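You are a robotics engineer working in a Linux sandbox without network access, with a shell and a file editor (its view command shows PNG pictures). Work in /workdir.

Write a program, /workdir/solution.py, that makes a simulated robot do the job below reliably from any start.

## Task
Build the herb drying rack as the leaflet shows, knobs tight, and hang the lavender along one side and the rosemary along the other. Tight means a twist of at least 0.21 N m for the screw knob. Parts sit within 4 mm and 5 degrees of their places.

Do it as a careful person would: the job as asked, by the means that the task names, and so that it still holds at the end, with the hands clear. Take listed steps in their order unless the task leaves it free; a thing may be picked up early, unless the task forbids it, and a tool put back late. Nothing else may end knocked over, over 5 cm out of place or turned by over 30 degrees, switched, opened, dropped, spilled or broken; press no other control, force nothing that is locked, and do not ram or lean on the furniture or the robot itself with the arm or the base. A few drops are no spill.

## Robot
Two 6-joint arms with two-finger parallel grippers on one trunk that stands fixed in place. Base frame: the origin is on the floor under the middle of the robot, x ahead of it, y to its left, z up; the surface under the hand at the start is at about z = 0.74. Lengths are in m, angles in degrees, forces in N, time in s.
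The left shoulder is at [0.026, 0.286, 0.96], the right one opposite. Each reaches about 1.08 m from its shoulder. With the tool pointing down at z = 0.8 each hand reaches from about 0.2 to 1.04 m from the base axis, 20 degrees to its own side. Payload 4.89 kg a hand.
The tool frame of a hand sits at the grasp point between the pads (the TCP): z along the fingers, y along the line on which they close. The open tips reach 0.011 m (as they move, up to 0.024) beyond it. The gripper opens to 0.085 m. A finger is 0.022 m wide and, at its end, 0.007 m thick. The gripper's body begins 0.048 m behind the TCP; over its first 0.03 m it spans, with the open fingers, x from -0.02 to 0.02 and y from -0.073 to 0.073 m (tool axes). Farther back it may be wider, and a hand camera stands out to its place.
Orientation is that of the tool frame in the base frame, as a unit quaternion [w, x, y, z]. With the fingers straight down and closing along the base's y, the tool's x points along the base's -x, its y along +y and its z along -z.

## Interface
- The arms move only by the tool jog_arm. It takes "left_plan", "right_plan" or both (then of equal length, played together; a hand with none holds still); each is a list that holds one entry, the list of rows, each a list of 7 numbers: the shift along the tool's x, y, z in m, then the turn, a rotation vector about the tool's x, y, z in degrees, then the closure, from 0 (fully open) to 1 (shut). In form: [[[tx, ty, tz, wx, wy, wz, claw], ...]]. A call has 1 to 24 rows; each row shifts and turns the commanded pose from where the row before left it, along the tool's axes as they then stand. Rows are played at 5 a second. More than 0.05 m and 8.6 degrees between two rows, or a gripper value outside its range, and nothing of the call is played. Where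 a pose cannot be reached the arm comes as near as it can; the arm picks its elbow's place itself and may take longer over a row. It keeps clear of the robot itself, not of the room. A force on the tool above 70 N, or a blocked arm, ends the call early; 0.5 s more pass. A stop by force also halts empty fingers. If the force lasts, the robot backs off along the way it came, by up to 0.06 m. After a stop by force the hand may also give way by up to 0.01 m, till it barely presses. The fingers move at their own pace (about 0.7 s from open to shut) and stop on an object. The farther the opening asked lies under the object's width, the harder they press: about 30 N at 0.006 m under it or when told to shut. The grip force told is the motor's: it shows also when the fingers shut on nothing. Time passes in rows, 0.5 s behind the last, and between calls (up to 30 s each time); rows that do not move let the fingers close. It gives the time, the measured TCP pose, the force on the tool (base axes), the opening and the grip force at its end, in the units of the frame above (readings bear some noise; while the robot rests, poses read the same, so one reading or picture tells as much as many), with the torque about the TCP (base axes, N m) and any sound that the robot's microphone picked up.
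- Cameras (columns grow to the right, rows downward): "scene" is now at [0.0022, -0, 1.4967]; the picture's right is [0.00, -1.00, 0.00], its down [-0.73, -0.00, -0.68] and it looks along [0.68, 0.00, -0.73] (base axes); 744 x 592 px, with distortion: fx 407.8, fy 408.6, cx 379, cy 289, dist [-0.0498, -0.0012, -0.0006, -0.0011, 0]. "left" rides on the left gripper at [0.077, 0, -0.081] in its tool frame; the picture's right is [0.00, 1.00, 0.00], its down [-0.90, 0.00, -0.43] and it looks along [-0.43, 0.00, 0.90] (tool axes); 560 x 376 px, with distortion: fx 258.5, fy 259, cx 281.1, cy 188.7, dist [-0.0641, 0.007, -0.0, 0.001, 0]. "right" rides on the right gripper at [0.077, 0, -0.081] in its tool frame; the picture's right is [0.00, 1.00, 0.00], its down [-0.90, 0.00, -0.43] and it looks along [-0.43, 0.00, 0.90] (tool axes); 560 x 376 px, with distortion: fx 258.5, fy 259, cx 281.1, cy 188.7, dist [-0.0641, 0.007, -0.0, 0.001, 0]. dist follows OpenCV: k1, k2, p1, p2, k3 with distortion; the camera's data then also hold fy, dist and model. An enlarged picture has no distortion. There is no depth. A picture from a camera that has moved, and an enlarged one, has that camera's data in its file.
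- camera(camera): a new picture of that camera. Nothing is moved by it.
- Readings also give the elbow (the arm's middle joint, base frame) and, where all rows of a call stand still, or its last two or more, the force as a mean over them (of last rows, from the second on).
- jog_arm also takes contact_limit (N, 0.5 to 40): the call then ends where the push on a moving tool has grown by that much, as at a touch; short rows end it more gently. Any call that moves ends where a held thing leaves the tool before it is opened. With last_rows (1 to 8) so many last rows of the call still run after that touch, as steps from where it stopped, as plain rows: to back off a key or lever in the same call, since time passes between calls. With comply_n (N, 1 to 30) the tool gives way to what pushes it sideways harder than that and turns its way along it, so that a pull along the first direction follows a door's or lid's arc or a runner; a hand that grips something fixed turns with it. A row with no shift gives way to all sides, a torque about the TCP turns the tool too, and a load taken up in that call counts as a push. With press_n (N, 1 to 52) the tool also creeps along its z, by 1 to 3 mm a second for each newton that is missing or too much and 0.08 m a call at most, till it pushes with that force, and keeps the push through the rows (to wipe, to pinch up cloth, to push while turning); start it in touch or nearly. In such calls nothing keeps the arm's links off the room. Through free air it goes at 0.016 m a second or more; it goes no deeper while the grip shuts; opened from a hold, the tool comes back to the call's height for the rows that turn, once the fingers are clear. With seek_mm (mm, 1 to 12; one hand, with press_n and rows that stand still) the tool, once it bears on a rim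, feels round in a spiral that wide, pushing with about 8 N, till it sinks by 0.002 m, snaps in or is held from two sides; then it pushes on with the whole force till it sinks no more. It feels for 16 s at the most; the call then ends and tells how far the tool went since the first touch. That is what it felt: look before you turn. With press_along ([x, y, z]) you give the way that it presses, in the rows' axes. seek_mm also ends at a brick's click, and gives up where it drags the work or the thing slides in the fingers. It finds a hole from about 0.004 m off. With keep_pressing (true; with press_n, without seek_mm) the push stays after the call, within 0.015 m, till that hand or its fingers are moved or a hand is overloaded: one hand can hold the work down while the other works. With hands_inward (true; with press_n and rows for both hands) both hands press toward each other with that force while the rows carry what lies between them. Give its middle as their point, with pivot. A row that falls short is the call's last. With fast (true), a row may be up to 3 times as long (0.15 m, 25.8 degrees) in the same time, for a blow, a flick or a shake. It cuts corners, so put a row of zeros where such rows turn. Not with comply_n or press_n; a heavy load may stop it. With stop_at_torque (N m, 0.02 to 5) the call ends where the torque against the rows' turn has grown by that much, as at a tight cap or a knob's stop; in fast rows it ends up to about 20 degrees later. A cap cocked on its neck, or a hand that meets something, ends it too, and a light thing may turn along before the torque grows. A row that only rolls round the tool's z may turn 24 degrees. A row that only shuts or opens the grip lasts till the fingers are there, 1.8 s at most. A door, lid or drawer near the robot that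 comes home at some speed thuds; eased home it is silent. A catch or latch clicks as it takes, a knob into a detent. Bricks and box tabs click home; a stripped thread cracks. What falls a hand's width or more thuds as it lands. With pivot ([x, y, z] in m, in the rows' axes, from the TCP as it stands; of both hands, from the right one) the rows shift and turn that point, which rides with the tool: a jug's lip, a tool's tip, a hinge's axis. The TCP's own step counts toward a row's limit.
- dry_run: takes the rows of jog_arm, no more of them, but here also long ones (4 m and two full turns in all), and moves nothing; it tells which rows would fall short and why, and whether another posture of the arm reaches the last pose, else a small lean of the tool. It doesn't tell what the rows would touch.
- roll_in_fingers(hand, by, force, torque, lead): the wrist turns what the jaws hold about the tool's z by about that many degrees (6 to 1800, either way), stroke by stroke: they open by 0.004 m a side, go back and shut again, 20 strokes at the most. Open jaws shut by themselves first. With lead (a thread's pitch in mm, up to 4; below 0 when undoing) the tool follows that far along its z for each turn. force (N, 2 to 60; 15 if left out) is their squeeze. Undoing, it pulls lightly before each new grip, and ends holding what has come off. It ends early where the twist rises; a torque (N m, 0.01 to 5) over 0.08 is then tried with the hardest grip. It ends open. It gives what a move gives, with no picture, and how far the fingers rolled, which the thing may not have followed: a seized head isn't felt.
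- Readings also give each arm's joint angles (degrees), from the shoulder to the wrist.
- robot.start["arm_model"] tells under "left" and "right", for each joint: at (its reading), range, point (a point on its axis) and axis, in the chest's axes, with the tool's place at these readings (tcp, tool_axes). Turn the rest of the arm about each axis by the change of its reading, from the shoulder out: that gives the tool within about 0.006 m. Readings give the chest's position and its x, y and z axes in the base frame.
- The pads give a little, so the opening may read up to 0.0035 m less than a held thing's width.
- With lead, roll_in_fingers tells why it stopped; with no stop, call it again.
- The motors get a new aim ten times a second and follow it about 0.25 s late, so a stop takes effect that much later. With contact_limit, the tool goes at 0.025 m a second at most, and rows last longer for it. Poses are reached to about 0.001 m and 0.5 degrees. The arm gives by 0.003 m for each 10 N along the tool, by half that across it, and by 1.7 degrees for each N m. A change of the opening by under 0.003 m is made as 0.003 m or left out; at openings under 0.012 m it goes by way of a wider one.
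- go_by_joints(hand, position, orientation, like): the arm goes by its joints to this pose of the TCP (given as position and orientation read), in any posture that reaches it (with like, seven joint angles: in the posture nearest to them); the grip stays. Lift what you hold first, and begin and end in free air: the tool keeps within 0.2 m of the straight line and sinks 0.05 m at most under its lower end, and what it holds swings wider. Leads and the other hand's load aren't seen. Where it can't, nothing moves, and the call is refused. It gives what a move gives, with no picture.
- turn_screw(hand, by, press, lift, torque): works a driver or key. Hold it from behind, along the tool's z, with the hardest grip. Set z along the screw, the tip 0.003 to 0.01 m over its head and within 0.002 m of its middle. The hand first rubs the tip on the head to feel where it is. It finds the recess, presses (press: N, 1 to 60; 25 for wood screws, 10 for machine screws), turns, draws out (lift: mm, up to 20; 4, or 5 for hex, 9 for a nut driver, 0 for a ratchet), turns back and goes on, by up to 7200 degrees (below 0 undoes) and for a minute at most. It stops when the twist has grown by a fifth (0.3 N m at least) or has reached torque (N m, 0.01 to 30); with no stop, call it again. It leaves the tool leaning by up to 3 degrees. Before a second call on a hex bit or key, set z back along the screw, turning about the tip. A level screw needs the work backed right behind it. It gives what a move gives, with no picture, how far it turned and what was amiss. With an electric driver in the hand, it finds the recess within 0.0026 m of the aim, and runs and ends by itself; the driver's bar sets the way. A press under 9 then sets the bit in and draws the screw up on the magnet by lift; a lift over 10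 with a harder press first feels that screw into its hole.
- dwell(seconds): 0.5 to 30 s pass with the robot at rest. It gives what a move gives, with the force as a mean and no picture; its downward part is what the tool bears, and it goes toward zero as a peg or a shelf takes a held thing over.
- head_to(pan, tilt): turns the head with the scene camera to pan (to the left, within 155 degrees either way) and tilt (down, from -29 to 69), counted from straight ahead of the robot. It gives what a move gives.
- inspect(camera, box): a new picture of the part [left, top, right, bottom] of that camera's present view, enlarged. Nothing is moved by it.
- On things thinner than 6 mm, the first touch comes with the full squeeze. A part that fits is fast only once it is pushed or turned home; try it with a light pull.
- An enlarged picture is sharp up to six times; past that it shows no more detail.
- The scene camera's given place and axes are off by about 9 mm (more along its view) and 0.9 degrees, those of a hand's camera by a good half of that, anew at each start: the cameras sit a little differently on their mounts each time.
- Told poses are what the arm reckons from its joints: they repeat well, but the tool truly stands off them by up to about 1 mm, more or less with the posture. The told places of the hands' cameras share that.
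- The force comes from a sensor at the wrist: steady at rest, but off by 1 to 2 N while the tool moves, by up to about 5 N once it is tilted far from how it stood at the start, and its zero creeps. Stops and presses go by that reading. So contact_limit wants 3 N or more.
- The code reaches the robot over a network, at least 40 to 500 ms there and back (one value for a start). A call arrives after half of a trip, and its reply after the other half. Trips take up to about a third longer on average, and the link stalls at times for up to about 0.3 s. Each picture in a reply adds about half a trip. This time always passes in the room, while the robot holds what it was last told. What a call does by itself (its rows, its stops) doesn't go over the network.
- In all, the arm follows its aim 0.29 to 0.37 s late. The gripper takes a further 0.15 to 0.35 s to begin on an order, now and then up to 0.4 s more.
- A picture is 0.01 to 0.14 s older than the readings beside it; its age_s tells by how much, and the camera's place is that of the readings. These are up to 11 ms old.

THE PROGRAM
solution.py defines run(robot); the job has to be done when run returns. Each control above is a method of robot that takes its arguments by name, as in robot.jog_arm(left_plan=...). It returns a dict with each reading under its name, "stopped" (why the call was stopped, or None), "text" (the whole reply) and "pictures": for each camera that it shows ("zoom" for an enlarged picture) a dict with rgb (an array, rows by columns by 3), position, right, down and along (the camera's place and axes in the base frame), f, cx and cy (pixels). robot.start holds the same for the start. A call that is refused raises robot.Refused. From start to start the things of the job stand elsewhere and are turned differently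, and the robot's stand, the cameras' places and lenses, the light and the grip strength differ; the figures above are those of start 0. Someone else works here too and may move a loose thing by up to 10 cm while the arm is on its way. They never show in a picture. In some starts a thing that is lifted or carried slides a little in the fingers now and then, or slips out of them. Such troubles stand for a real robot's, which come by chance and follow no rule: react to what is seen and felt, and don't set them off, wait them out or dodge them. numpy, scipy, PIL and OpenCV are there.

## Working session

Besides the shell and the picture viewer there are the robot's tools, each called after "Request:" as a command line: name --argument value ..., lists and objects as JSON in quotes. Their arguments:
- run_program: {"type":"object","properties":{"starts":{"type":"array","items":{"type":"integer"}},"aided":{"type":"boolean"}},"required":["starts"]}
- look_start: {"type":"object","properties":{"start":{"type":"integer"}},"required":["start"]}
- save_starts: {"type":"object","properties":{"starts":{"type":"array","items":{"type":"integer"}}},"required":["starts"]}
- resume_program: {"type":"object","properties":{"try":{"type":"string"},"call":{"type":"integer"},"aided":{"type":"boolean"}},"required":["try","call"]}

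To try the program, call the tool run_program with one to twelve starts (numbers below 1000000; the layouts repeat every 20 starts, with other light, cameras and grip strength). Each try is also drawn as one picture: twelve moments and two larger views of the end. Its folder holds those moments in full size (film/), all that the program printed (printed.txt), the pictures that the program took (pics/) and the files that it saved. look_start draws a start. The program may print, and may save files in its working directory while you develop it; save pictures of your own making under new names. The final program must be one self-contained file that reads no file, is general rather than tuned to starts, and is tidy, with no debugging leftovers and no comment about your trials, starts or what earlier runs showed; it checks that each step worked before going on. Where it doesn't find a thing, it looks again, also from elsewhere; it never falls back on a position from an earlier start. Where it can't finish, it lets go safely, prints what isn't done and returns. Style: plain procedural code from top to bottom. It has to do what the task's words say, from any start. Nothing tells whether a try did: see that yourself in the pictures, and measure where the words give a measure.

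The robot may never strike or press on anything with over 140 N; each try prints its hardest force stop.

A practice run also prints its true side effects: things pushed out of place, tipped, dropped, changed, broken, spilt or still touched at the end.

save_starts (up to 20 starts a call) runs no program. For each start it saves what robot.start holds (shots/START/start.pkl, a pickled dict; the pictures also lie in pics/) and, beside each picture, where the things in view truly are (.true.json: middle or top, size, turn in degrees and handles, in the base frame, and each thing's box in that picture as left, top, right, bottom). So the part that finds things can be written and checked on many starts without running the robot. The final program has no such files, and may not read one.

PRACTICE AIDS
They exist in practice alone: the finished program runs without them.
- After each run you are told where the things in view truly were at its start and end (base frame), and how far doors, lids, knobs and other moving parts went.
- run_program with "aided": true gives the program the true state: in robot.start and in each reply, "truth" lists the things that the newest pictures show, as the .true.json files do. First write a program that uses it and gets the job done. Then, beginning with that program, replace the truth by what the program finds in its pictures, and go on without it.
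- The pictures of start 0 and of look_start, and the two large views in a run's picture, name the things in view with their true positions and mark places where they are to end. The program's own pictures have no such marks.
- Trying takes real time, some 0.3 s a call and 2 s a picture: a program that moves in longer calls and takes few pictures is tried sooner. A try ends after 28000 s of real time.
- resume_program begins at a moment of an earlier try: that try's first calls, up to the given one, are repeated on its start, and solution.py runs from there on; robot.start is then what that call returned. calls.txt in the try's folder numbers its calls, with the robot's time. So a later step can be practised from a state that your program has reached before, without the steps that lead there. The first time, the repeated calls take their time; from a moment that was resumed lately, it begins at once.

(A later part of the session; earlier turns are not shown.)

```bash
cd /workdir && cat src/c_vision.py src/d_finding.py
```

```text
# ---------------------------------------------------------------------------------------------------------- pictures

def look(camera, points=None):
    """An undistorted picture, enlarged so that it just shows the points."""
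    lens = S["lens"][camera]
    height, width = lens["rgb"].shape[:2]
    box = np.array([0, 0, width, height])
    if points is not None:
        told = S["scene"] if camera == "scene" else chain(tool(camera), (CAMERA_PLACE, CAMERA_AXES.T))
        seen = within(nudged(told, S["error"][camera]), np.reshape(points, (-1, 3)))
        xy = np.clip(seen[:, :2] / np.maximum(seen[:, 2:], 0.02), -1.3, 1.3)
        uv = xy * (1 + lens["dist"][0] * (xy ** 2).sum(1, keepdims=True)) * lens["f"] + [lens["cx"], lens["cy"]]
        size = box[2:] * np.clip(((np.ptp(uv, axis=0) + 8) / box[2:]).max(), 1 / 6, 1)
        corner = np.clip((uv.min(0) + uv.max(0) - size) / 2, 0, box[2:] - size)
        box = np.r_[corner, corner + size]
    shot = S["robot"].inspect(camera=camera, box=[int(round(v)) for v in box])["pictures"]["zoom"]
    u, _, vt = np.linalg.svd(np.array([shot["right"], shot["down"], shot["along"]]).T)
    pic = {"camera": camera, "told": (np.array(shot["position"]), u @ vt), "rgb": shot["rgb"], "f": shot["f"],
           "middle": np.array([shot["cx"], shot["cy"]])}
    pic["pose"] = nudged(pic["told"], S["error"][camera])
    if camera == "scene":
        S["scene"] = pic["told"]
    else:
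        pic["tool"] = chain(pic["told"], inverse((CAMERA_PLACE, CAMERA_AXES.T)))
        pic["opening"] = opening(camera)
        place, axes = told_tool(camera)
        S["bias"][camera] = pic["tool"][0] - place, pic["tool"][1] @ axes.T
    log_pic(pic)  #DBG
    return pic


def project(pic, points, pose=None):
    seen = within(pose or pic["pose"], points)
    return seen[..., :2] / np.maximum(seen[..., 2:], 1e-3) * pic["f"] + pic["middle"]


def sample(image, uv):
    uv = uv.astype(np.float32)
    return cv2.remap(image, uv[..., 0], uv[..., 1], cv2.INTER_LINEAR, borderMode=cv2.BORDER_REPLICATE)


def in_view(pic, points, past_fingers=True):
    """Which of the points lie in the picture and are not hidden by the camera's own gripper."""
    uv = project(pic, points)
    seen = ((uv > 3) & (uv < np.array(pic["rgb"].shape[1::-1]) - 4)).all(-1)
    if "tool" in pic and past_fingers:
        eye, local = within(pic["tool"], pic["pose"][0]), within(pic["tool"], points)
        half, tip = pic["opening"] / 2, tip_reach(pic["opening"])
        for x in (0.018, 0.011, 0.0, -0.011):
            share = (eye[0] - x) / np.maximum(eye[0] - local[..., 0], 1e-6)
            y = np.abs(eye[1] + share * (local[..., 1] - eye[1])) - half
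            back = tip - eye[2] - share * (local[..., 2] - eye[2])
            finger = (x < 0.012) & (back > -0.001) & (y > 0.0005) & (y < 0.009 + 0.4 * back)
            linkage = (back > 0.033) & (y > -0.002 - 0.5 * (back - 0.033)) & (y < 0.06)
            seen &= ~((share < 1) & (finger | linkage))
    return seen


# ------------------------------------------------------------------------------------------------------ edge fitting
# An outline is an array of short strokes, each a pair of points on an edge of the part.

def line(a, b, count, trim=0.1):
    a, b = np.array(a, float), np.array(b, float)
    points = a + (b - a) * np.linspace(trim, 1 - trim, count)[:, None]
    return np.stack([points, points + (b - a) / np.linalg.norm(b - a) * 1e-4], 1)


def ring(middle, radius, count, first=0.0, last=360.0):
    angles = np.radians(first + (last - first) * (np.arange(count)[:, None] + 0.5) / count + [0, 0.5])
    return middle + radius * np.stack([np.cos(angles), np.sin(angles), 0 * angles], -1)


def frame(middle, half_x, half_y, count_x, count_y, trim=0.1):
    ends = middle + np.array([[-1, -1, 0], [1, -1, 0], [1, 1, 0], [-1, 1, 0], [-1, -1, 0]]) * [half_x, half_y, 0]
    return np.concatenate([line(ends[k], ends[k + 1], (count_x, count_y)[k % 2], trim) for k in range(4)])


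def flanks(eye, radius, top, bottom, count):
    """The two lines where an upright cylinder turns out of sight."""
    away = np.arctan2(eye[1], eye[0])
    spread = np.arccos(min(1.0, radius / max(np.hypot(eye[0], eye[1]), 1e-6)))
    feet = [radius * np.array([np.cos(away + s * spread), np.sin(away + s * spread), 0]) for s in (-1, 1)]
    return np.concatenate([line(foot + top * UP, foot + bottom * UP, count) for foot in feet])


def edge_offsets(pic, strokes, reach):
    """For each stroke in the picture: its normal, the way to the likeliest edge along it, and that edge's strength."""
    if "smooth" not in pic:
        pic["smooth"] = cv2.GaussianBlur(12 * np.sqrt(pic["rgb"].astype(np.float32) + 4), (0, 0), 0.9)
    along = strokes[:, 1] - strokes[:, 0]
    along /= np.linalg.norm(along, axis=1, keepdims=True) + 1e-12
    normal = along[:, ::-1] * [-1, 1]
    steps = np.arange(-np.ceil(reach) - 1.5, np.ceil(reach) + 1.6, 0.5)
    across = strokes[:, :1] + normal[:, None] * steps[:, None]
    profile = np.mean([sample(pic["smooth"], across + k * along[:, None]) for k in (-3, -1, 1, 3)], 0)
    slope = np.linalg.norm(profile[:, 2:] - profile[:, :-2], axis=2)
    peaks = (slope[:, 1:-1] >= slope[:, 2:]) & (slope[:, 1:-1] > slope[:, :-2])
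    merit = peaks * np.sqrt(slope[:, 1:-1]) * np.exp(-0.5 * (steps[2:-2] / reach) ** 2)
    best, rows = merit.argmax(1) + 1, np.arange(len(slope))
    a, b, c = (slope[rows, best + k] for k in (-1, 0, 1))
    offset = steps[best + 1] + 0.25 * (a - c) / np.minimum(a - 2 * b + c, -1e-6)
    return normal, offset, b * (merit.max(1) > 0)


def fit_edges(pics, model, spreads, reach, past_fingers=True):
    """Finds the numbers, each expected within its spread of zero, that lay a model's outlines on the pictures' edges.

    model(numbers) gives for each picture the outline and the camera's pose.  The edges are first sought as far away as
    reach.  Gives the numbers, the share of the visible strokes that lie on an edge, and the share that is visible.
    """
    spreads = np.array(spreads, float)
    numbers = np.zeros(len(spreads))

    def strokes(values):
        return [project(pic, outline, pose) for pic, (outline, pose) in zip(pics, model(values))]

    scales = [pic["f"] / np.median(np.linalg.norm(outline[:, 0] - pose[0], axis=1))
              for pic, (outline, pose) in zip(pics, model(numbers))]
    for span in np.geomspace(max(reach, 0.001), 0.0005, 6):
        found = []
        for pic, (outline, pose), uv, scale in zip(pics, model(numbers), strokes(numbers), scales):
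            pixels = max(2.0, span * scale)
            normal, offset, strength = edge_offsets(pic, uv, pixels)
            seen = in_view({**pic, "pose": pose}, outline[:, 0], past_fingers)
            found.append((uv[:, 0] + normal * offset[:, None], normal, seen, seen & (strength > 1.6),
                          np.full(len(uv), pixels), np.full(len(uv), 0.4 + 0.00015 * scale)))
        edge, normal, seen, usable, pixels, noise = (np.concatenate(part) for part in zip(*found))

        def misses(values):
            return ((np.concatenate(strokes(values))[:, 0] - edge) * normal).sum(1)

        miss = misses(numbers)
        slopes = np.stack([misses(numbers + 1e-3 * step) - miss for step in np.diag(spreads)], 1) * 1e3
        change = np.zeros(len(spreads))
        for narrowing in (1.5, 2.5, 3.5, 4.5):
            weight = usable / (1 + ((miss + slopes @ change) / np.maximum(noise, pixels / narrowing)) ** 2) ** 2
            weight *= min(1.0, 40 / max(usable.sum(), 1)) / noise ** 2
            change = -np.linalg.solve(slopes.T @ (slopes * weight[:, None]) + np.eye(len(spreads)),
                                      slopes.T @ (weight * miss) + numbers / spreads)
        numbers = numbers + change * spreads
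    on_edge = usable & (np.abs(misses(numbers)) < 1.6 * noise)
    log_fit(pics, strokes(numbers), on_edge, seen)  #DBG
    return numbers, on_edge.sum() / max(seen.sum(), 12), seen.mean()


def fit_part(pics, outline, pose, spreads, reach):
    """Refines a part's pose.  outline(eye) is the part's outline as seen from a place in its own frame."""
    outlines = [outline(within(pose, pic["pose"][0])) for pic in pics]
    change, support, shown = fit_edges(
        pics, lambda v: [(at(nudged(pose, v), o), pic["pose"]) for o, pic in zip(outlines, pics)], spreads, reach)
    return nudged(pose, change), support


def fit_from(starts, pic, outline, spreads, reach, enough=0.9):
    """The best fit from several poses to start with."""
    best = None, -1.0
    for start in starts:
        best = max(best, fit_part([pic], outline, start, spreads, reach), key=lambda fit: fit[1])
        if best[1] >= enough:
            break
    best = max(fit_part([pic], outline, best[0], spreads, 0.0015), best, key=lambda fit: fit[1] + 0.03 * (fit is not best))
    log(f"FIT {outline.__name__} sup={best[1]:.2f} at={(best[0][0] * 1e3).round(1)} yaw={yaw_of(best[0][1]):.2f} d={(1e3 * within(starts[0], best[0][0])).round(1)} {turn_between(starts[0][1], best[0][1]).round(1)}")  #DBG
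    return best


def around(pose, *steps):
    """The pose nudged by all combinations of the steps, given for each of its six freedoms; the least nudge first."""
    changes = np.stack(np.meshgrid(*steps, *[[0]] * (6 - len(steps))), -1).reshape(-1, 6)
    order = np.linalg.norm(changes * [1, 1, 1, 0.001, 0.001, 0.001], axis=1).argsort()
    return [nudged(pose, change) for change in changes[order]]


def lying(shift, spin):
    """Spreads for a part that rests flat at a known height."""
    return [shift, shift, 0.0003, 0.05, 0.05, spin]


# ---------------------------------------------------------------------------------------------- outlines of the parts

def pad_outline(width):
    half, tip, strokes = width / 2, tip_reach(width), []
    slant = np.array([0.066, tip + 0.081]) / np.hypot(0.066, tip + 0.081)
    crest_x, crest_z = 0.006 + 0.005 * slant[1], tip - 0.005 + 0.005 * slant[0]
    for inner, rubber, outer in np.outer((-1, 1), half + np.array([0, 0.0015, 0.0065])):
        strokes += [line((-0.006, inner, tip), (0.006, inner, tip), 10),
                    line((-0.011, inner, tip - 0.005), (-0.011, inner, tip - 0.022), 10),
                    line((0.011, outer, tip - 0.005), (0.011, outer, tip - 0.0375), 10),
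                    line((0.011, rubber, tip - 0.005), (0.011, rubber, tip - 0.0375), 8),
                    line((crest_x, inner, crest_z), (crest_x, outer, crest_z), 8, 0.2),
                    line((0.011, rubber, tip - 0.0375), (0.011, outer, tip - 0.0375), 5, 0.2)]
    return np.concatenate(strokes)


def box_outline(eye, size, top, foot, rounding, counts):
    """For each side of a box its foot where the side faces the eye, and else its top."""
    half, strokes = np.array(size) / 2, []
    for axis, side in ((0, -1), (0, 1), (1, -1), (1, 1)):
        out, along = side * np.eye(3)[axis], np.eye(3)[1 - axis] * (half[1 - axis] - rounding)
        middle = out * half[axis] + UP * (foot if eye @ out - half[axis] > 0.02 * eye[2] else top)
        strokes.append(line(middle - along, middle + along, counts[axis], 0.03))
    return np.concatenate(strokes)


def base_outline(eye):
    """The sides, and the sockets and recesses that are still empty."""
    strokes = [box_outline(eye, BASE_SIZE, 0.0, -BASE_SIZE[2], 0.002, (16, 24))]
    for side in (-1, 1):
        if ("post", side) not in S["placed"]:
            strokes.append(frame((side * SOCKET_AT, 0, 0), 0.0113, 0.0113, 5, 5, 0.15))
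        if ("dish", side) not in S["placed"]:
            strokes.append(frame((side * RECESS_AT, 0, 0), 0.0513, 0.0303, 8, 5))
    return np.concatenate(strokes)


def socket_outline(eye):
    """The two sides of a socket that lie toward the eye; a post over the socket hides the others."""
    ends = np.sign(eye[:2]) * 0.0113
    return np.concatenate([line((ends[0], -0.0113, 0), (ends[0], 0.0113, 0), 10),
                           line((-0.0113, ends[1], 0), (0.0113, ends[1], 0), 10)])


def dish_outline(eye):
    return box_outline(eye, DISH_SIZE, -0.0004, 0.004 - DISH_SIZE[2], 0.007, (12, 16))


def post_outline(eye):
    """The top and the two long edges that bound the shaft; the origin is the middle of the wooden top."""
    half = POST_SIDE / 2
    feet = np.array([[-1, -1, 0], [1, -1, 0], [1, 1, 0], [-1, 1, 0]]) * (half - 0.0002)
    bearing = fold(np.degrees(np.arctan2(feet[:, 1] - eye[1], feet[:, 0] - eye[0])), 360,
                   np.degrees(np.arctan2(-eye[1], -eye[0])))
    strokes = [frame((0, 0, -0.0003), half, half, 6, 6, 0.15), stud_outline(eye)]
    if np.hypot(eye[0], eye[1]) > 0.03:
        strokes += [line(foot, foot - 0.15 * UP, 12, 0.03) for foot in feet[[bearing.argmin(), bearing.argmax()]]]
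    return np.concatenate(strokes)


def stud_outline(eye):
    return np.concatenate([ring(STUD_LENGTH * UP, 0.0018, 10), flanks(eye, 0.003, STUD_LENGTH - 0.001, 0.013, 5)])


def held_post_outline(eye):
    """The whole post, with the lower edge of the face that is turned to the eye."""
    half = POST_SIDE / 2
    out = np.array([np.sign(eye[0]), 0, 0])
    foot = half * out - (POST_LENGTH - 0.0012) * UP
    return np.concatenate([post_outline(eye), line(foot - [0, 0.008, 0], foot + [0, 0.008, 0], 12)])


def rail_outline(eye):
    length, half = RAIL_SIZE[0] / 2, RAIL_SIZE[1] / 2
    strokes = []
    for s in (-1, 1):
        stops = sorted([-length, length] + [s * x + t for x in SLOTS_AT for t in (-0.006, 0.006)])
        strokes += [line((s * length, -half, 0), (s * length, half, 0), 8), ring((s * SOCKET_AT, 0, 0), 0.00375, 12)]
        strokes += [line((a, s * half, 0), (b, s * half, 0), 6) for a, b in zip(stops[::2], stops[1::2])]
        for x in s * np.array(SLOTS_AT):
            strokes += [line((x - 0.011, s * 0.005, 0), (x + 0.011, s * 0.005, 0), 4, 0.15),
                        line((x - 0.006, s * 0.0096, -POCKET_DEPTH), (x + 0.006, s * 0.0096, -POCKET_DEPTH), 2, 0.3)]
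            for t in (-1, 1):
                strokes += [line((x + t * 0.011, s * 0.005, 0), (x + t * 0.011, s * 0.027, 0), 3, 0.2),
                            line((x + t * 0.006, s * 0.0096, -POCKET_DEPTH),
                                 (x + t * 0.006, s * 0.027, -POCKET_DEPTH), 3, 0.2)]
    return np.concatenate(strokes)


def knob_outline(eye):
    """The far half of the shoulder, the flanks and the near half of the foot."""
    away = np.degrees(np.arctan2(eye[1], eye[0]))
    spread = np.degrees(np.arccos(min(1.0, KNOB_RADIUS / max(np.hypot(eye[0], eye[1]), 1e-6))))
    strokes = [ring(-0.0032 * UP, KNOB_RADIUS, 24, away + spread, away + 360 - spread)]
    if spread > 30:
        strokes += [ring(-0.018 * UP, KNOB_RADIUS, 14, away - spread, away + spread),
                    flanks(eye, KNOB_RADIUS, -0.0032, -0.018, 4)]
    return np.concatenate(strokes)


def bunch_outline(eye):
    """The collar and the neck; the origin is the middle of the collar's end, and the herbs lie along -z."""
    away = np.degrees(np.arctan2(eye[1], eye[0]))
    strokes = [flanks(eye, COLLAR_RADIUS, 0, -COLLAR_LENGTH, 8),
               flanks(eye, NECK_RADIUS, -COLLAR_LENGTH - 0.014, -COLLAR_LENGTH - 0.03, 8)]
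    for z, shown in ((0.0, eye[2] > 0), (-COLLAR_LENGTH, eye[2] < -COLLAR_LENGTH)):
        strokes.append(ring(z * UP, COLLAR_RADIUS - 0.0003, 12, away - 75, away + 75))
        if shown:
            strokes.append(ring(z * UP, COLLAR_RADIUS - 0.0003, 12, away + 105, away + 255))
    return np.concatenate(strokes)


# ---------------------------------------------------------------------------------------------------- finding by colour

def chroma(rgb):
    """Each pixel's tint as a complex number: how much redder, and how much bluer, than green it is."""
    logs = np.log(cv2.GaussianBlur(rgb.astype(np.float32), (0, 0), 0.8) + 6)
    return logs[..., 0] - logs[..., 1] + 1j * (logs[..., 2] - logs[..., 1])


def grey_point(rgb):
    tint = chroma(rgb)[rgb.max(2) > 60]
    tint = tint[np.abs(tint) < 0.22]
    return np.median(tint.real) + 1j * np.median(tint.imag)


def colour_map(pic, name):
    """How well each pixel matches a colour, from 0 to 1."""
    if name not in pic:
        tint, light = chroma(pic["rgb"]) - S["grey"][pic["camera"]], pic["rgb"].max(2).astype(float)
        if name == "pale":
            match = np.clip((0.22 - np.abs(tint)) / 0.08, 0, 1) * np.clip((light - 40) / 20, 0, 1)
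        else:
            hue, width, least, darkest = COLOURS[name]
            match = np.clip(2 - 2 * np.abs(fold(np.angle(tint, deg=True) - hue, 360)) / width, 0, 1)
            match *= np.clip((np.abs(tint) - least) / 0.08, 0, 1) * np.clip((light - darkest) / 15, 0, 1)
        pic[name] = match.astype(np.float32)
    return pic[name]


def plan_grid(low, high):
    return np.stack(np.meshgrid(*(np.arange(a, b, CELL) for a, b in zip(low[:2], high[:2])), indexing="ij"), -1)


def plan_view(pic, colour, grid, z):
    """The colour as seen from straight above, for what lies at the height z.

    What is out of view, or hidden by parts that are in their places, counts a half.
    """
    points = np.dstack([grid, np.full(grid.shape[:2], z)])
    blur = 0.4 * CELL * pic["f"] / max(pic["pose"][0][2] - z, 0.05)
    if colour == "edge":
        logs = cv2.GaussianBlur(np.log(pic["rgb"].max(2).astype(np.float32) + 10), (0, 0), blur + 0.6)
        slope = np.hypot(*np.gradient(sample(logs, project(pic, points))))
        view = np.clip(cv2.dilate(slope, np.ones((3, 3))) / 0.02 - 1, 0, 1)
    else:
        view = sample(cv2.GaussianBlur(colour_map(pic, colour), (0, 0), blur), project(pic, points))
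    rack = np.zeros(pic["rgb"].shape[:2], np.uint8)
    for (kind, _), pose in S["placed"].items():
        hull = project(pic, at(pose, corners(*EXTENTS[kind]))).clip(-5000, 5000).astype(np.int32)
        cv2.fillConvexPoly(rack, cv2.convexHull(hull), 1)
    return np.where(in_view(pic, points) & (sample(rack, project(pic, points)) == 0), view, 0.5).astype(np.float32)


def patch(half_x, half_y, x=0.0, y=0.0):
    cells = plan_grid((-half_x, -half_y), (half_x, half_y)).reshape(-1, 2)
    return cells - cells.mean(0) + [x, y]


def sides(half_x, half_y, width):
    """Four strips around a rectangle."""
    return [strip for s in (-1, 1) for strip in (patch(half_x, width / 2, 0, s * (half_y + width / 2)),
                                                 patch(width / 2, half_y, s * (half_x + width / 2), 0))]


def pattern(kind):
    """A part's looks as layers of (colour, height over its support, whether it is there, points), and yaws to try."""
    if kind in ("base", "rail"):
        colour, (x, y, z) = ("brown", np.array(BASE_SIZE) / 2) if kind == "base" else ("wood", np.array(RAIL_SIZE) / 2)
        return ([(colour, z, True, patch(x / 2, y, s * x / 2)) for s in (-1, 1)]
                + [(colour, z, False, strip) for strip in sides(x + z / 2, y + z / 2, 0.012)]), range(0, 180, 4)
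    if kind == "dish":
        return ([("pale", 0.012, True, patch(0.046, 0.025))]
                + [("pale", 0.012, False, strip) for strip in sides(0.053, 0.033, 0.007)]), range(0, 180, 6)
    if kind == "dish on grey":
        return ([("pale", 0.012, True, patch(0.046, 0.025))]
                + [("edge", 0.016, True, strip) for strip in sides(0.048, 0.027, 0.003)]
                + [("edge", 0.012, False, np.concatenate(sides(0.066, 0.045, 0.007)))]), range(0, 180, 6)
    if kind == "knob":
        return ([("brown", 0.012, True, patch(0.008, 0.008)), ("wood", 0.012, False, patch(0.016, 0.016))]
                + [("brown", 0.012, False, strip) for strip in sides(0.019, 0.019, 0.007)]), [0]
    if kind == "post":
        return ([("wood", z, True, patch(0.008, 0.008)) for z in (0.01, 0.07, 0.13, 0.183)]
                + [("wood", z, False, np.concatenate(sides(h, h, 0.007))) for z, h in ((0, 0.02), (0.186, 0.014))]), [0]
    head, other = ("purple", "green") if kind == "lavender" else ("green", "purple")
    return ([("wood", 0.01, True, patch(0.008, 0.003, 0.009, s * 0.005)) for s in (-1, 1)]
            + [("wood", 0.01, False, patch(0.004, 0.008, -0.008)), ("green", 0.01, False, patch(0.005, 0.003, -0.011)),
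               ("pale", 0.011, False, patch(0.008, 0.002, 0.03)), ("pale", 0.012, False, patch(0.03, 0.003, 0.07)),
               ("wood", 0.01, False, np.concatenate([patch(0.012, 0.003, 0.034, s * 0.01) for s in (-1, 1)])),
               (head, 0.014, True, patch(0.014, 0.008, 0.112)),
               (other, 0.014, False, patch(0.014, 0.008, 0.112))]), range(0, 360, 4)


def search(pic, kind, low, high, floor):
    """The places between low and high where the picture shows such a part, as (score, x, y, yaw), the best first."""
    layers, yaws = pattern(kind)
    size = int(max(np.linalg.norm(points, axis=1).max() for *_, points in layers) / CELL) + 2
    grid = plan_grid(np.array(low[:2]) - size * CELL, np.array(high[:2]) + size * CELL)
    views = {(colour, z): plan_view(pic, colour, grid, floor + z) for colour, z, *_ in layers}
    best, best_yaw = np.zeros(grid.shape[:2]), np.zeros(grid.shape[:2])
    for yaw in yaws:
        score = 1.0
        for colour, z, there, points in layers:
            cells = np.rint(points @ turn([0, 0, yaw])[:2, :2].T / CELL).astype(int)
            first = np.minimum(cells.min(0), 0)
            kernel = np.zeros(np.maximum(cells.max(0), 0) - first + 1, np.float32)
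            np.add.at(kernel, tuple((cells - first).T), 1 / len(points))
            share = cv2.filter2D(views[colour, z], -1, kernel, anchor=(int(-first[1]), int(-first[0])))
            score = score * (share if there else 1 - share)
        best_yaw[score > best] = yaw
        best = np.maximum(best, score)
    best, best_yaw, grid = (a[size:-size, size:-size] for a in (best, best_yaw, grid))
    found, apart = [], {"base": 0.1, "rail": 0.1, "dish": 0.05, "dish on grey": 0.05, "post": 0.05}.get(kind, 0.024)
    while best.max() > 0.1 and len(found) < 10:
        cell = np.unravel_index(best.argmax(), best.shape)
        found.append((best[cell], *grid[cell], best_yaw[cell]))
        best[np.linalg.norm(grid - grid[cell], axis=2) < apart] = 0
    return found
```

```bash
cd /workdir && cat src/e_steps.py
```

```text
def outline_of(kind):
    return {"base": base_outline, "dish": dish_outline, "post": post_outline, "rail": rail_outline,
            "knob": knob_outline}.get(kind, bunch_outline)


def resting(kind, x, y, yaw, floor):
    """The pose of a part that rests on a support at the height floor."""
    if kind in HERBS:
        return np.array([x, y, floor + COLLAR_RADIUS]), turn([0, 0, yaw]) @ turn([0, -93, 0])
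    middle, half = EXTENTS[kind]
    return flat(x, y, floor + half[2] - middle[2], fold(yaw, 180, -30))


def on_work_top(place):
    """Whether a place lies between the table's front and the leaflet, going by the ends of the parts' tray."""
    pose, half = S["tray"]
    return -half[0] - 0.1 < within(pose, [place[0], place[1], 0])[0] < half[0] + 0.03


def spot(pic, kind, low, high, floor):
    """The rough poses of the parts of a kind that the picture shows, the likeliest first."""
    found = search(pic, kind, low, high, floor)
    if kind == "dish":
        found += [(score / 2, *rest) for score, *rest in search(pic, "dish on grey", low, high, floor)
                  if all(gap(rest, other[1:]) > 0.04 for other in found)]
    found = [entry for entry in sorted(found, reverse=True) if on_work_top(entry[1:])]
    log("spot", kind, [np.round(f, 3).tolist() for f in found[:6]])  #DBG
    return [resting(kind, *entry[1:], floor) for entry in found]


def survey():
    """A picture of the whole table from the scene camera."""
    park(*HANDS)
    return look("scene", corners((0.7, 0.05, S["table"]), (0.27, 0.6, 0)))


def find_tray(pic):
    """The pose and the half sizes of the blue tray of parts; its x points away from the robot."""
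    grid = plan_grid(TABLE_LOW, TABLE_HIGH)
    blue = cv2.morphologyEx(np.uint8(plan_view(pic, "blue", grid, S["table"]) > 0.6), cv2.MORPH_OPEN, np.ones((2, 2)))
    shapes = cv2.findContours(cv2.dilate(blue, np.ones((7, 7))), cv2.RETR_EXTERNAL, cv2.CHAIN_APPROX_SIMPLE)[0]
    if not shapes or max(map(cv2.contourArea, shapes)) * CELL ** 2 < 0.03:
        raise Trouble("the tray of parts is not in sight")
    box = cv2.boxPoints(cv2.minAreaRect(max(shapes, key=cv2.contourArea)))[:, ::-1] * CELL + grid[0, 0]
    pose = flat(*box.mean(0), 0, fold(np.degrees(np.arctan2(*(box[1] - box[0])[::-1])), 90))
    return pose, np.abs(within(pose, np.c_[box, np.zeros(4)])).max(0) - 3 * CELL


def note_parts(pic, kinds):
    for kind in kinds:
        S["seen"][kind] = spot(pic, kind, TABLE_LOW, TABLE_HIGH, S["table"] + TRAY_FLOOR * (kind != "base"))[:6]


def viewpoint(target, yaw, height, back):
    """A tool pose at a height over the target, and back from it so that the camera comes more nearly over it."""
    axes = down(yaw)
    return target - back * axes[:, 0] + height * UP, axes


def grasp_yaw(kind, part):
    if kind in HERBS:
        return np.degrees(np.arctan2(part[1][1, 2], part[1][0, 2]))
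    return fold(yaw_of(part[1]), 90) if kind == "post" else fold(yaw_of(part[1]), 180, -30)


def measure(pic, kind, rough):
    """The exact pose of a resting part from its rough one, or None where its edges are not there."""
    near, far = (0, -0.004, 0.004), (0, -0.005, 0.005, -0.01, 0.01)
    if kind in HERBS:
        starts = around(rough, [0], near, (0, -0.003, 0.003, -0.006, 0.006))
        spreads = [0.0015, 0.003, 0.003, 3, 1, 0.01]
    elif kind == "post":
        starts = around(rough, near, near, [0], [0], [0], (0, 20, -20, 40))
        spreads = [0.004, 0.004, 0.002, 0.3, 0.3, 8]
    else:
        starts = around(rough, far if kind in ("base", "rail") else near, near)
        starts += [] if kind == "base" else around(rough, [0], [0], (-TRAY_FLOOR, 0.012, 0.026))
        spreads = [0.004, 0.004, 0.0015, 0.3, 0.3, 0.01 if kind == "knob" else 3]
    part, support = fit_from(starts, pic, outline_of(kind), spreads, 0.004)
    return part if support > (0.74 if kind in HERBS else 0.6) else None


def look_closely(hand, kind, guess):
    """Goes over a guessed pose and follows the part there till it is in plain view.  Gives its pose, or None."""
    height, back = {"base": (0.23, 0.0), "dish": (0.08, 0.03), "post": (0.07, 0.02), "rail": (0.085, 0.0),
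                    "knob": (0.06, 0.04)}.get(kind, (0.115, -0.012))
    for _ in range(3):
        yaw = grasp_yaw(kind, guess)
        travel(hand, viewpoint(guess[0], yaw, height, back), 0.27 if gap(tool(hand)[0], guess[0]) > 0.08 else 0)
        pic = look(hand)
        floor = guess[0][2] - resting(kind, 0, 0, 0, 0)[0][2]
        roughs = spot(pic, kind, guess[0] - 0.13, guess[0] + 0.13, floor)[:5]
        roughs.sort(key=lambda rough: gap(rough[0], guess[0]))
        part = next(filter(None, (measure(pic, kind, rough) for rough in roughs + [guess])), None)
        if part is None:
            return None
        if gap(part[0], guess[0]) < 0.02 and (kind == "knob" or abs(fold(grasp_yaw(kind, part) - yaw, 360)) < 20):
            return part
        guess = part
    return guess


def locate(hand, kind):
    """Finds a loose part: where one was seen, else by a new look over the table, else by flying over it."""
    for stage in range(5):
        if stage == 1:
            note_parts(survey(), [kind])
        elif stage > 1:
            pose, _ = S["tray"]
            across = np.sign(SHOULDERS[hand][1]) * (0.65 - 0.2 * stage) + 0.1
            travel(hand, (np.array([pose[0][0], across, S["table"] + 0.36]), down(0)), 0.3)
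            note_parts(look(hand), [kind])
        for _ in range(min(3, len(S["seen"][kind]))):
            guess = S["seen"][kind].pop(0)
            part = gap(guess[0], SHOULDERS[hand]) < 0.96 and look_closely(hand, kind, guess)
            if part:
                S["seen"][kind] = [other for other in S["seen"][kind] if gap(other[0], part[0]) > 0.025]
                return part
    raise Missing(f"no loose {kind} can be found within reach")


# ------------------------------------------------------------------------------------------------------- getting ready

def begin(robot):
    lens = robot.start["pictures"]
    scene = lens["scene"]
    S.clear()
    S.update(robot=robot, reply=robot.start, table=TABLE, lens=lens, aim={}, claw={}, held={}, seen={}, placed={},
             bias={hand: (np.zeros(3), np.eye(3)) for hand in HANDS},
             error={camera: np.zeros(6) for camera in lens},
             grey={camera: grey_point(lens[camera]["rgb"]) for camera in lens},
             scene=(np.array(scene["position"]), np.array([scene["right"], scene["down"], scene["along"]]).T))
    for hand in HANDS:
        S["aim"][hand] = tool(hand)
        set_opening(hand, 0.04)


def calibrate_on_pads(hand):
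    """Finds how the hand's camera sits on its mount from its view of the finger pads.  Gives that picture."""
    shifts = sorted(corners((0, 0, 0), (0.002, 0.002, 0.003)).tolist() + [
        [x, y, z] for x in (-0.006, 0, 0.006) for y in (-0.006, 0, 0.006) for z in (-0.008, 0, 0.008)],
        key=np.linalg.norm)
    for _ in range(3):
        outline = at(tool(hand), pad_outline(opening(hand)))
        pic = look(hand, outline.reshape(-1, 1, 3) + corners((0, 0, 0), 0.006))
        outline, best = at(pic["tool"], pad_outline(pic["opening"])), (0.0, None)
        for shift in shifts:
            start = np.r_[shift, 0, 0, 0]
            change, support, _ = fit_edges([pic], lambda v: [(outline, nudged(pic["told"], start + v))],
                                           MOUNT_SPREADS, 0.003, past_fingers=False)
            best = max(best, (support, start + change), key=lambda fit: fit[0])
            if support > 0.95:
                break
        log("pads", hand, best)  #DBG
        if best[0] > 0.82:
            S["error"][hand] = best[1]
            return pic
        move(hand, (S["aim"][hand][0], turn([0, 0, -40]) @ S["aim"][hand][1]))
    raise Trouble(f"the {hand} camera does not show the finger pads clearly")


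def calibrate_on_base(pads, base):
    """Refines the left camera's error and the base's pose from two opposite views.  Sets the table's height."""
    views, error = [], S["error"]["left"]
    for yaw in (55, -95):
        travel("left", viewpoint(base[0], yaw, 0.23, 0.0), 0.26)
        views.append(look("left", at(base, corners((0, 0, 0), (0.18, 0.085, 0)))))
    base = flat(*base[0], yaw_of(base[1]))
    outlines = [base_outline(within(base, view["pose"][0])) for view in views]

    def moved(v):
        return nudged(base, np.r_[v[6:9], 0, 0, v[9]])

    def model(v):
        shapes = [at(pads["tool"], pad_outline(pads["opening"]))] + [at(moved(v), outline) for outline in outlines]
        return [(shape, nudged(pic["told"], error + v[:6])) for shape, pic in zip(shapes, [pads] + views)]

    change, support, _ = fit_edges([pads] + views, model, MOUNT_SPREADS + [0.005, 0.005, 0.003, 2], 0.004, False)
    log("cal", ((error + change[:6]) * [1e3, 1e3, 1e3, 1, 1, 1]).round(2), support, moved(change)[0], yaw_of(base[1]))  #DBG
    if support < 0.65:
        raise Trouble("the views of the base do not agree")
    S["error"]["left"], S["base"] = error + change[:6], moved(change)
    S["table"] = S["base"][0][2] - BASE_SIZE[2]


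def get_ready():
    """Looks the table over, calibrates the cameras and notes where the parts are."""
    pic = survey()
    S["tray"] = find_tray(pic)
    note_parts(pic, ["base"])
    calibrate_on_pads("right")
    pads = calibrate_on_pads("left")
    rough = list(S["seen"]["base"])
    calibrate_on_base(pads, locate("left", "base"))
    if rough and gap(rough[0][0], S["base"][0]) < 0.06:
        shift = S["base"][0] - rough[0][0]
        S["error"]["scene"][:3] += shift @ pic["pose"][1]
        pic["pose"] = pic["pose"][0] + shift, pic["pose"][1]
        S["tray"] = find_tray(pic)
    note_parts(pic, WIDTHS)


def farthest_reach(base):
    """How far from the left shoulder the work on a rack with this base goes."""
    places = at(base, [(s * x, t * y, 0) for s in (-1, 1) for t in (-1, 1) for x, y in ((SOCKET_AT, 0), (0.08, 0.05))])
    return max(gap(place, SHOULDERS["left"]) for place in places)


def room_around(base):
    """The least distances from the base to the tray of parts, to the herbs' tray and to the trays' front."""
    tray, half = S["tray"]
    rim = at(base, frame((0, 0, 0), BASE_SIZE[0] / 2, BASE_SIZE[1] / 2, 30, 12, 0)[:, 0])
    herbs = [at(bunch, -z * UP) for kind in HERBS for bunch in S["seen"][kind][:4] for z in (0, 0.07, BUNCH_LENGTH)]
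    on_tray = within(tray, rim)[:, :2]
    return np.array([(np.abs(on_tray) - half[:2]).max(1).min(),
                     min([np.linalg.norm(rim[:, :2] - herb[:2], axis=1).min() - 0.045 for herb in herbs], default=1.0),
                     on_tray[:, 0].min() + half[0]])


def bring_base_near():
    """Where the rack would stand beyond the left arm's reach, pulls the base nearer by the rib between its recesses."""
    base = S["base"]
    if farthest_reach(base) < RACK_REACH:
        return
    least = np.minimum(room_around(base) - 0.001, [0.03, 0.015, 0.0])
    shifts = [np.array([x, y, 0]) for x in np.arange(-0.2, 0.001, 0.01) for y in np.arange(-0.04, 0.2, 0.01)]
    shifts.sort(key=lambda s: np.linalg.norm(s) + 5 * max(0, farthest_reach((base[0] + s, base[1])) - RACK_REACH + 0.02))
    shift = next(s for s in shifts if all((room_around((base[0] + k * s, base[1])) > least).all() for k in (0.5, 1)))
    log("shift", shift, farthest_reach(base), room_around(base), room_around((base[0] + shift, base[1])))  #DBG
    rib = base[0] + (tip_reach(0.02) - RECESS_DEPTH) * UP, down(fold(yaw_of(base[1]) + 90, 180))
    travel("left", raised(rib, 0.012), 0.26, width=0.02)
    feel("left", raised(rib, -0.004), step=0.003)
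    if abs(tool("left")[0][2] - rib[0][2]) < 0.0035:
        move("left", raised(tool("left"), 0.0012))
        if 0.004 < grip("left", 0) < 0.012:
            place, axes = S["aim"]["left"]
            feel("left", (place + shift, axes), limit=18)
            base = base[0] + (tool("left")[0] - place) * [1, 1, 0], base[1]
        grip("left", 0.025)
    S["seen"]["base"] = [base]
    S["base"] = find_base()
    if farthest_reach(S["base"]) > RACK_REACH + 0.008:
        raise Trouble("the base is still too far away")


def find_base():
    base = locate("left", "base")
    return flat(base[0][0], base[0][1], S["table"] + BASE_SIZE[2], fold(yaw_of(base[1]), 180, yaw_of(S["base"][1])))


# ------------------------------------------------------------------------------------------------ taking and holding

def holding(hand):
    """Whether the hand still has what it took."""
    return hand in S["held"] and opening(hand) > S["held"][hand]["width"] - 0.004


def close_on(hand, kind, part, grasp, width, margin=0.0045):
    """Comes in along the fingers to a grasp and shuts them on a part of this width."""
    travel(hand, nudged(grasp, np.array([0, 0, -0.03, 0, 0, 0])), 0, width=width + 2 * margin)
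    if feel(hand, grasp) and np.linalg.norm(tool(hand)[0] - grasp[0]) > 0.004:
        raise Trouble(f"the fingers met something on their way to the {kind}")
    shut = grip(hand, 0)
    if not width - 0.0035 < shut < width + 0.003:
        grip(hand, width + 2 * margin)
        raise Trouble(f"the fingers did not shut on the {kind}")
    inside = chain(inverse(tool(hand)), part)
    S["held"][hand] = {"kind": kind, "pose": (inside[0] * [1, 0, 1], inside[1]), "width": shut, "from": tool(hand)}


def let_go(hand, margin=0.005):
    grip(hand, S["held"].pop(hand)["width"] + 2 * margin)


def take_from_above(kind, part, attempt=0):
    """The left hand takes a part that stands upright.  Later attempts vary the grasp."""
    vary = (0, 1, -1)[attempt % 3]
    yaw = vary * 60 if kind == "knob" else fold(yaw_of(part[1]), 180, -30)
    if kind == "post":
        yaw = fold(yaw, 90)
    depth = {"dish": 0.012, "post": 0.035, "rail": 0.0095, "knob": 0.016}.get(kind, 0.0125)
    part = flat(*part[0], yaw)
    place = at(part, (0.02 * vary * (kind in ("dish", "rail")), 0, tip_reach(WIDTHS[kind]) - depth))
    close_on("left", kind, part, (place, down(yaw)), WIDTHS[kind], 0.009 if kind == "post" else 0.0045)


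def take_bunch(kind):
    """The right hand lifts a bunch by its neck and holds it out, and the left takes it by the collar."""
    bunch = locate("right", kind)
    neck = np.array([tip_reach(2 * NECK_RADIUS) - 0.0075, 0, -0.034]), np.array([[0, 0, -1], [0, -1, 0], [-1, 0, 0]])
    close_on("right", kind, bunch, chain(bunch, neck), 2 * NECK_RADIUS, 0.009)
    tray, half = S["tray"]
    place = np.array([tray[0][0] - half[0] + 0.12, -0.2, S["table"] + 0.28])
    move("right", leaned("right", raised(S["aim"]["right"], 0.07)))
    travel("right", (place, turn([45, 0, 0]) @ down(90)), 0.2)
    bunch = chain(tool("right"), S["held"]["right"]["pose"])
    bunch = bunch[0], turn([-45, 0, 0])
    collar = (tip_reach(WIDTHS[kind]) - 0.0125) * UP, down(0)
    travel("left", chain(bunch, raised(collar, 0.035)), 0.33, width=0.04)
    pic = look("left", at(bunch, corners((0, 0, -0.012), (0.03, 0.03, 0.03))))
    starts = [nudged(bunch, np.array([0, y, z, 0, 0, 0])) for y in (0, -0.004, 0.004) for z in (0, -0.004, 0.004)]
    bunch, support = fit_from(starts, pic, bunch_outline, [0.002, 0.002, 0.002, 3, 0.5, 0.01], 0.003, 0.75)
    if support < 0.5 or not holding("right"):
        raise Trouble(f"the {kind} is not as it should be in the right hand")
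    close_on("left", kind, bunch, chain(bunch, collar), WIDTHS[kind], 0.008)
    S["held"]["left"]["pose"] = S["held"]["left"]["pose"][0], down(0)
    let_go("right", 0.01)
    move("right", nudged(S["aim"]["right"], np.array([0, 0, -0.12, 0, 0, 0])))


def holder_of(goal):
    """The pose of the left tool that puts its part at the goal."""
    return chain(goal, inverse(S["held"]["left"]["pose"]))


def carry(goal, height):
    travel("left", holder_of(goal), height)
    if not holding("left"):
        raise Trouble("the part slipped out of the fingers")


def check_hold(pic):
    """Measures how the part now sits in the left hand, where it may have slid or swung."""
    held = S["held"]["left"]
    outline = held_post_outline if held["kind"] == "post" else outline_of(held["kind"])
    slides = [(0, 0, 0), (0, 4, 0), (4, 0, 0), (-4, 0, 0), (0, 0, 5), (0, 0, -5), (0, 8, 0), (0, 0, 11), (0, 0, -11)]
    starts = [chain(nudged(pic["tool"], np.array([x / 1e3, 0, z / 1e3, 0, swing, 0])), held["pose"])
              for x, z, swing in slides]
    part, support = fit_from(starts, pic, outline, [0.002, 0.0005, 0.0015, 0.3, 1.5, 0.3], 0.003, 0.78)
    if support > 0.55:
        held["pose"] = chain(inverse(pic["tool"]), part)


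def check_base(pic):
    """Makes sure that the base is where it was, and finds it anew where it is not."""
    base, support = fit_part([pic], base_outline, S["base"], lying(0.001, 0.4), 0.0025)
    if support < 0.3:
        S["seen"]["base"] = []
        S["base"] = find_base()
        raise Trouble("the base was not where it had been")
    return base if support > 0.5 else S["base"]


def set_down(goal, above, below):
    """Lowers the held part from above its goal till it touches.  Gives how far over the goal it then is."""
    pose = holder_of(goal)
    move("left", raised(pose, above))
    feel("left", raised(pose, -below), limit=3.0)
    if not holding("left"):
        raise Trouble("the part slipped out of the fingers")
    log("set_down", (1e3 * (tool("left")[0] - pose[0])).round(1))  #DBG
    return tool("left")[0][2] - pose[0][2]


def dithered(goal, attempt, by):
    x, y = [(0, 0), (1, 0), (-1, 0), (0, 1), (0, -1), (1, 1), (-1, -1), (1, -1), (-1, 1)][attempt % 9]
    return at(goal, (x * by, y * by, 0)), goal[1]


def on_base(x, z, period, middle):
    """A pose on the base's long axis, turned as near to the yaw middle as the part's symmetry allows."""
    return flat(*at(S["base"], (x, 0, z)), fold(yaw_of(S["base"][1]), period, middle))


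def confirm(kind, which, part, support, goal, far, tilted):
    """Notes a part as placed where it sits at its goal; else it is the first to be taken again."""
    log("confirm", kind, which, (1e3 * within(goal, part[0])).round(1), turn_between(goal[1], part[1]).round(1), round(support, 2))  #DBG
    if support < 0.5 or np.linalg.norm(part[0] - goal[0]) > far or lean_of(part[1]) > tilted:
        if kind not in HERBS:
            S["seen"][kind].insert(0, part)
        elif support > 0.5:
            take_from_above(kind, part)
            move("left", raised(S["aim"]["left"], 0.007))
        raise Trouble(f"the {kind} does not sit in its place")
    S["placed"][kind, which] = part


# ---------------------------------------------------------------------------------------------------------- the steps

def set_dish(kind, side):
    def recess():
        return on_base(side * RECESS_AT, DISH_SIZE[2] - RECESS_DEPTH, 180, -30)

    carry(raised(recess(), 0.035), 0.26)
    pic = look("left")
    check_hold(pic)
    check_base(pic)
    goal = recess()
    set_down(goal, 0.009, 0.006)
    let_go("left")
    travel("left", viewpoint(goal[0], yaw_of(goal[1]), 0.1, 0.02), 0.09)
    pic = look("left")
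    dish, support = fit_part([pic], dish_outline, goal, [0.002, 0.002, 0.002, 2, 2, 2], 0.004)
    confirm(kind, side, dish, support, goal, 0.0032, 2.0)


def set_post(kind, side):
    def socket(base):
        return flat(*at(base, (side * SOCKET_AT, 0, POST_LENGTH - SOCKET_DEPTH)), fold(yaw_of(base[1]), 90))

    start, goal = S["aim"]["left"], socket(S["base"])
    way = np.linspace(start[0], goal[0], 30)
    others = [pose for (what, _), pose in S["placed"].items() if what == "post"] or S["seen"]["post"][:1]
    in_the_way = any(gap(place, other[0]) < 0.05 for place in way for other in others)
    move("left", leaned("left", raised(start, 0.04)))
    carry(raised(goal, SOCKET_DEPTH + 0.018), 0.41 if in_the_way else 0.27)
    for attempt in range(10):
        pic = look("left", at(goal, corners((0, 0, -0.06), (0.02, 0.02, 0.125))))
        check_hold(pic)
        goal = socket(check_base(pic))
        if set_down(dithered(goal, attempt // 2 * (attempt % 2), 0.0013), SOCKET_DEPTH + 0.005, 0.008) < 0.008:
            break
        move("left", raised(S["aim"]["left"], 0.018))
    else:
        raise Trouble("the post does not go into its socket")
    let_go("left", 0.009)
    travel("left", viewpoint(goal[0], yaw_of(goal[1]), 0.07, 0.02), 0.26)
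    confirm(kind, side, *measure_post(goal), goal, 0.0045, 2.0)


def measure_post(post):
    pic = look("left", at(post, corners((0, 0, -0.03), (0.02, 0.02, 0.06))))
    return fit_part([pic], post_outline, post, [0.003, 0.003, 0.001, 0.5, 0.5, 2], 0.004)


def measure_rail(rail):
    """Looks at the mounted rail from above."""
    travel("left", viewpoint(rail[0], fold(yaw_of(rail[1]) + 90, 180), 0.1, 0.0), 0.29)
    pic = look("left")
    starts = [rail] + [nudged(rail, np.array([0, y, 0, 0, 0, yaw])) for y, yaw in (
        (0.006, 0), (-0.006, 0), (0.01, 4), (-0.01, 4), (0.01, -4), (-0.01, -4))]
    return fit_from(starts, pic, rail_outline, [0.003, 0.003, 0.002, 1, 1, 2], 0.004, 0.7)


def set_rail(kind, which):
    tips = [at(S["placed"]["post", side], STUD_LENGTH * UP) for side in (-1, 1)]
    yaw = fold(np.degrees(np.arctan2(*(tips[1] - tips[0])[1::-1])), 180, -30)
    goal = flat(*(np.mean(tips, 0) + (RAIL_SIZE[2] - STUD_LENGTH) * UP), yaw)
    carry(raised(goal, 0.045), 0.29)
    for attempt in range(10):
        check_hold(look("left"))
        if set_down(dithered(goal, max(0, attempt - 1), 0.0013), STUD_LENGTH + 0.005, 0.005) < 0.007:
            break
        move("left", raised(holder_of(goal), 0.045))
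    else:
        raise Trouble("the rail does not go onto the studs")
    let_go("left")
    rail, support = measure_rail(goal)
    confirm(kind, which, rail, support, goal, 0.005, 2.0)


def tighten():
    """Rolls the knob in the left hand till it is tight, then rises and unwinds the wrist."""
    S["held"].pop("left")
    wound, tight = S["reply"]["left_joint angles"][-1], False
    for _ in range(5):
        S["reply"] = S["robot"].roll_in_fingers(hand="left", by=1800, lead=1.0, torque=KNOB_TORQUE)
        log_move("left", "roll")  #DBG
        tight = "torque asked" in (S["reply"]["stopped"] or "")
        if S["reply"]["stopped"]:
            break
    S["aim"]["left"] = tool("left")
    set_opening("left", 0.045)
    unwind = (S["reply"]["left_joint angles"][-1] - wound) / 15
    play({"left": [[0, 0, -0.015, 0, 0, 0]] * 2 + [[0, 0, 0, 0, 0, unwind]] * 15 + [[0.0] * 6]})
    return tight


def set_knob(kind, side):
    rail = S["placed"]["rail", 0]
    goal = flat(*at(rail, (side * SOCKET_AT, 0, KNOB_HEIGHT)), 0)
    carry(raised(goal, 0.03), 0.29)
    for attempt in range(6):
        check_hold(look("left", at(goal, corners((0, 0, 0.005), (0.025, 0.025, 0.035)))))
        if set_down(dithered(goal, attempt, 0.0013), 0.016, 0.0) < 0.009:
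            break
        move("left", raised(holder_of(goal), 0.03))
    tight = tighten()
    pic = look("left", at(goal, corners((0, 0, -0.01), (0.03, 0.03, 0.02))))
    knob, support = fit_part([pic], knob_outline, goal, [0.002, 0.002, 0.003, 0.3, 0.3, 0.01], 0.004)
    confirm(kind, side, knob, support * tight, goal, 0.006, 3.0)
    remeasure_rack()


def remeasure_rack():
    rail, support = measure_rail(S["placed"]["rail", 0])
    if support < 0.5:
        raise Missing("the rail is no longer where it was mounted")
    S["placed"]["rail", 0] = rail


def hang(kind, which):
    side, slot = which

    def pocket(rail):
        place = at(rail, (side * slot, side * POCKET_AT, COLLAR_LENGTH - POCKET_DEPTH))
        return flat(*place, fold(yaw_of(rail[1]) + 90, 180))

    def look_at_slot():
        pic = look("left", at(chain(tool("left"), S["held"]["left"]["pose"]), corners((0, 0, 0), (0.06, 0.07, 0.02))))
        check_hold(pic)
        rail, support = fit_part([pic], rail_outline, S["placed"]["rail", 0], lying(0.0015, 0.3), 0.003)
        return pocket(rail if support > 0.45 else S["placed"]["rail", 0])

    goal, out = pocket(S["placed"]["rail", 0]), side * S["placed"]["rail", 0][1][:, 1]
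    if np.linalg.norm(tool("left")[0] - goal[0]) > 0.07:
        carry((goal[0] + 0.04 * out + 0.008 * UP, goal[1]), 0.395)
        goal = look_at_slot()
        move("left", holder_of((goal[0] + 0.022 * out + 0.007 * UP, goal[1])))
        if feel("left", holder_of(raised(goal, 0.007)), limit=3.0):
            move("left", holder_of((goal[0] + 0.04 * out + 0.008 * UP, goal[1])))
            raise Trouble(f"the {kind} does not go into its slot")
    goal = look_at_slot()
    set_down(goal, 0.006, 0.003)
    let_go("left", 0.004)
    move("left", leaned("left", raised(S["aim"]["left"], 0.03)), width=0.05)
    pic = look("left", at(goal, corners((0, 0, -0.01), (0.035, 0.035, 0.015))))
    bunch, support = fit_part([pic], bunch_outline, goal, [0.002, 0.002, 0.002, 2, 2, 0.01], 0.003)
    confirm(kind, which, bunch, support, goal, 0.006, 8.0)


def withdraw():
    """After a step that went wrong: opens empty fingers and draws back each hand that is down at its work."""
    for hand in HANDS:
        S["aim"][hand] = tool(hand)
        if hand in S["held"] and not holding(hand):
            let_go(hand)
    if "right" in S["held"]:
        if "left" not in S["held"] and np.linalg.norm(tool("left")[0] - tool("right")[0]) < 0.2:
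            move("left", nudged(S["aim"]["left"], np.array([0, 0, -0.1, 0, 0, 0])))
        put_back("right")


def put_back(hand):
    """Lays what the hand holds where it was taken from."""
    source = S["held"][hand]["from"]
    travel(hand, raised(source, 0.04), 0.3)
    feel(hand, source)
    let_go(hand)
    move(hand, leaned(hand, raised(S["aim"][hand], 0.06)))


def install(step, kind, which):
    """Fetches a part and puts it in its place, with new attempts where something goes wrong."""
    for attempt in range(6):
        try:
            log("==", kind, which, attempt, S["reply"]["time"])  #DBG
            if "left" not in S["held"] and kind in HERBS:
                take_bunch(kind)
            elif "left" not in S["held"]:
                take_from_above(kind, locate("left", kind), attempt)
            return step(kind, which)
        except Trouble as why:
            print(f"Trying again: {why}.")
            log("TROUBLE", why)  #DBG
            withdraw()
    raise Missing(f"a {kind} could not be put in its place")


def repeat(step):
    for _ in range(3):
        try:
            return step()
        except Trouble as why:
            print(f"Trying again: {why}.")
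            log("TROUBLE", why)  #DBG
            last = why
    raise last


def build():
    repeat(get_ready)
    repeat(bring_base_near)
    save_state("ready")  #DBG
    ends = sorted((-1, 1), key=lambda side: -gap(at(S["base"], (side * SOCKET_AT, 0, 0)), SHOULDERS["left"]))
    for step, kind in ((set_dish, "dish"), (set_post, "post")):
        for side in ends:
            install(step, kind, side)
    install(set_rail, "rail", 0)
    save_state("rail")  #DBG
    for side in (-1, 1):
        install(set_knob, "knob", side)
    save_state("knobs")  #DBG
    hang_herbs()


def hang_herbs():
    rail = S["placed"]["rail", 0]
    far = max((-1, 1), key=lambda side: gap(at(rail, (0, side * 0.05, 0)), SHOULDERS["left"]))
    for kind, side in zip(HERBS, (far, -far)):
        for slot in SLOTS_AT:
            install(hang, kind, (side, slot))


def run(robot):
    begin(robot)
    try:
        build()
        print("The rack is built and the herbs are hung.")
    except (Trouble, Missing, robot.Refused) as why:
        log("FAILED", why)  #DBG
        print(f"Not finished: {why}.")
    park(*HANDS)
```

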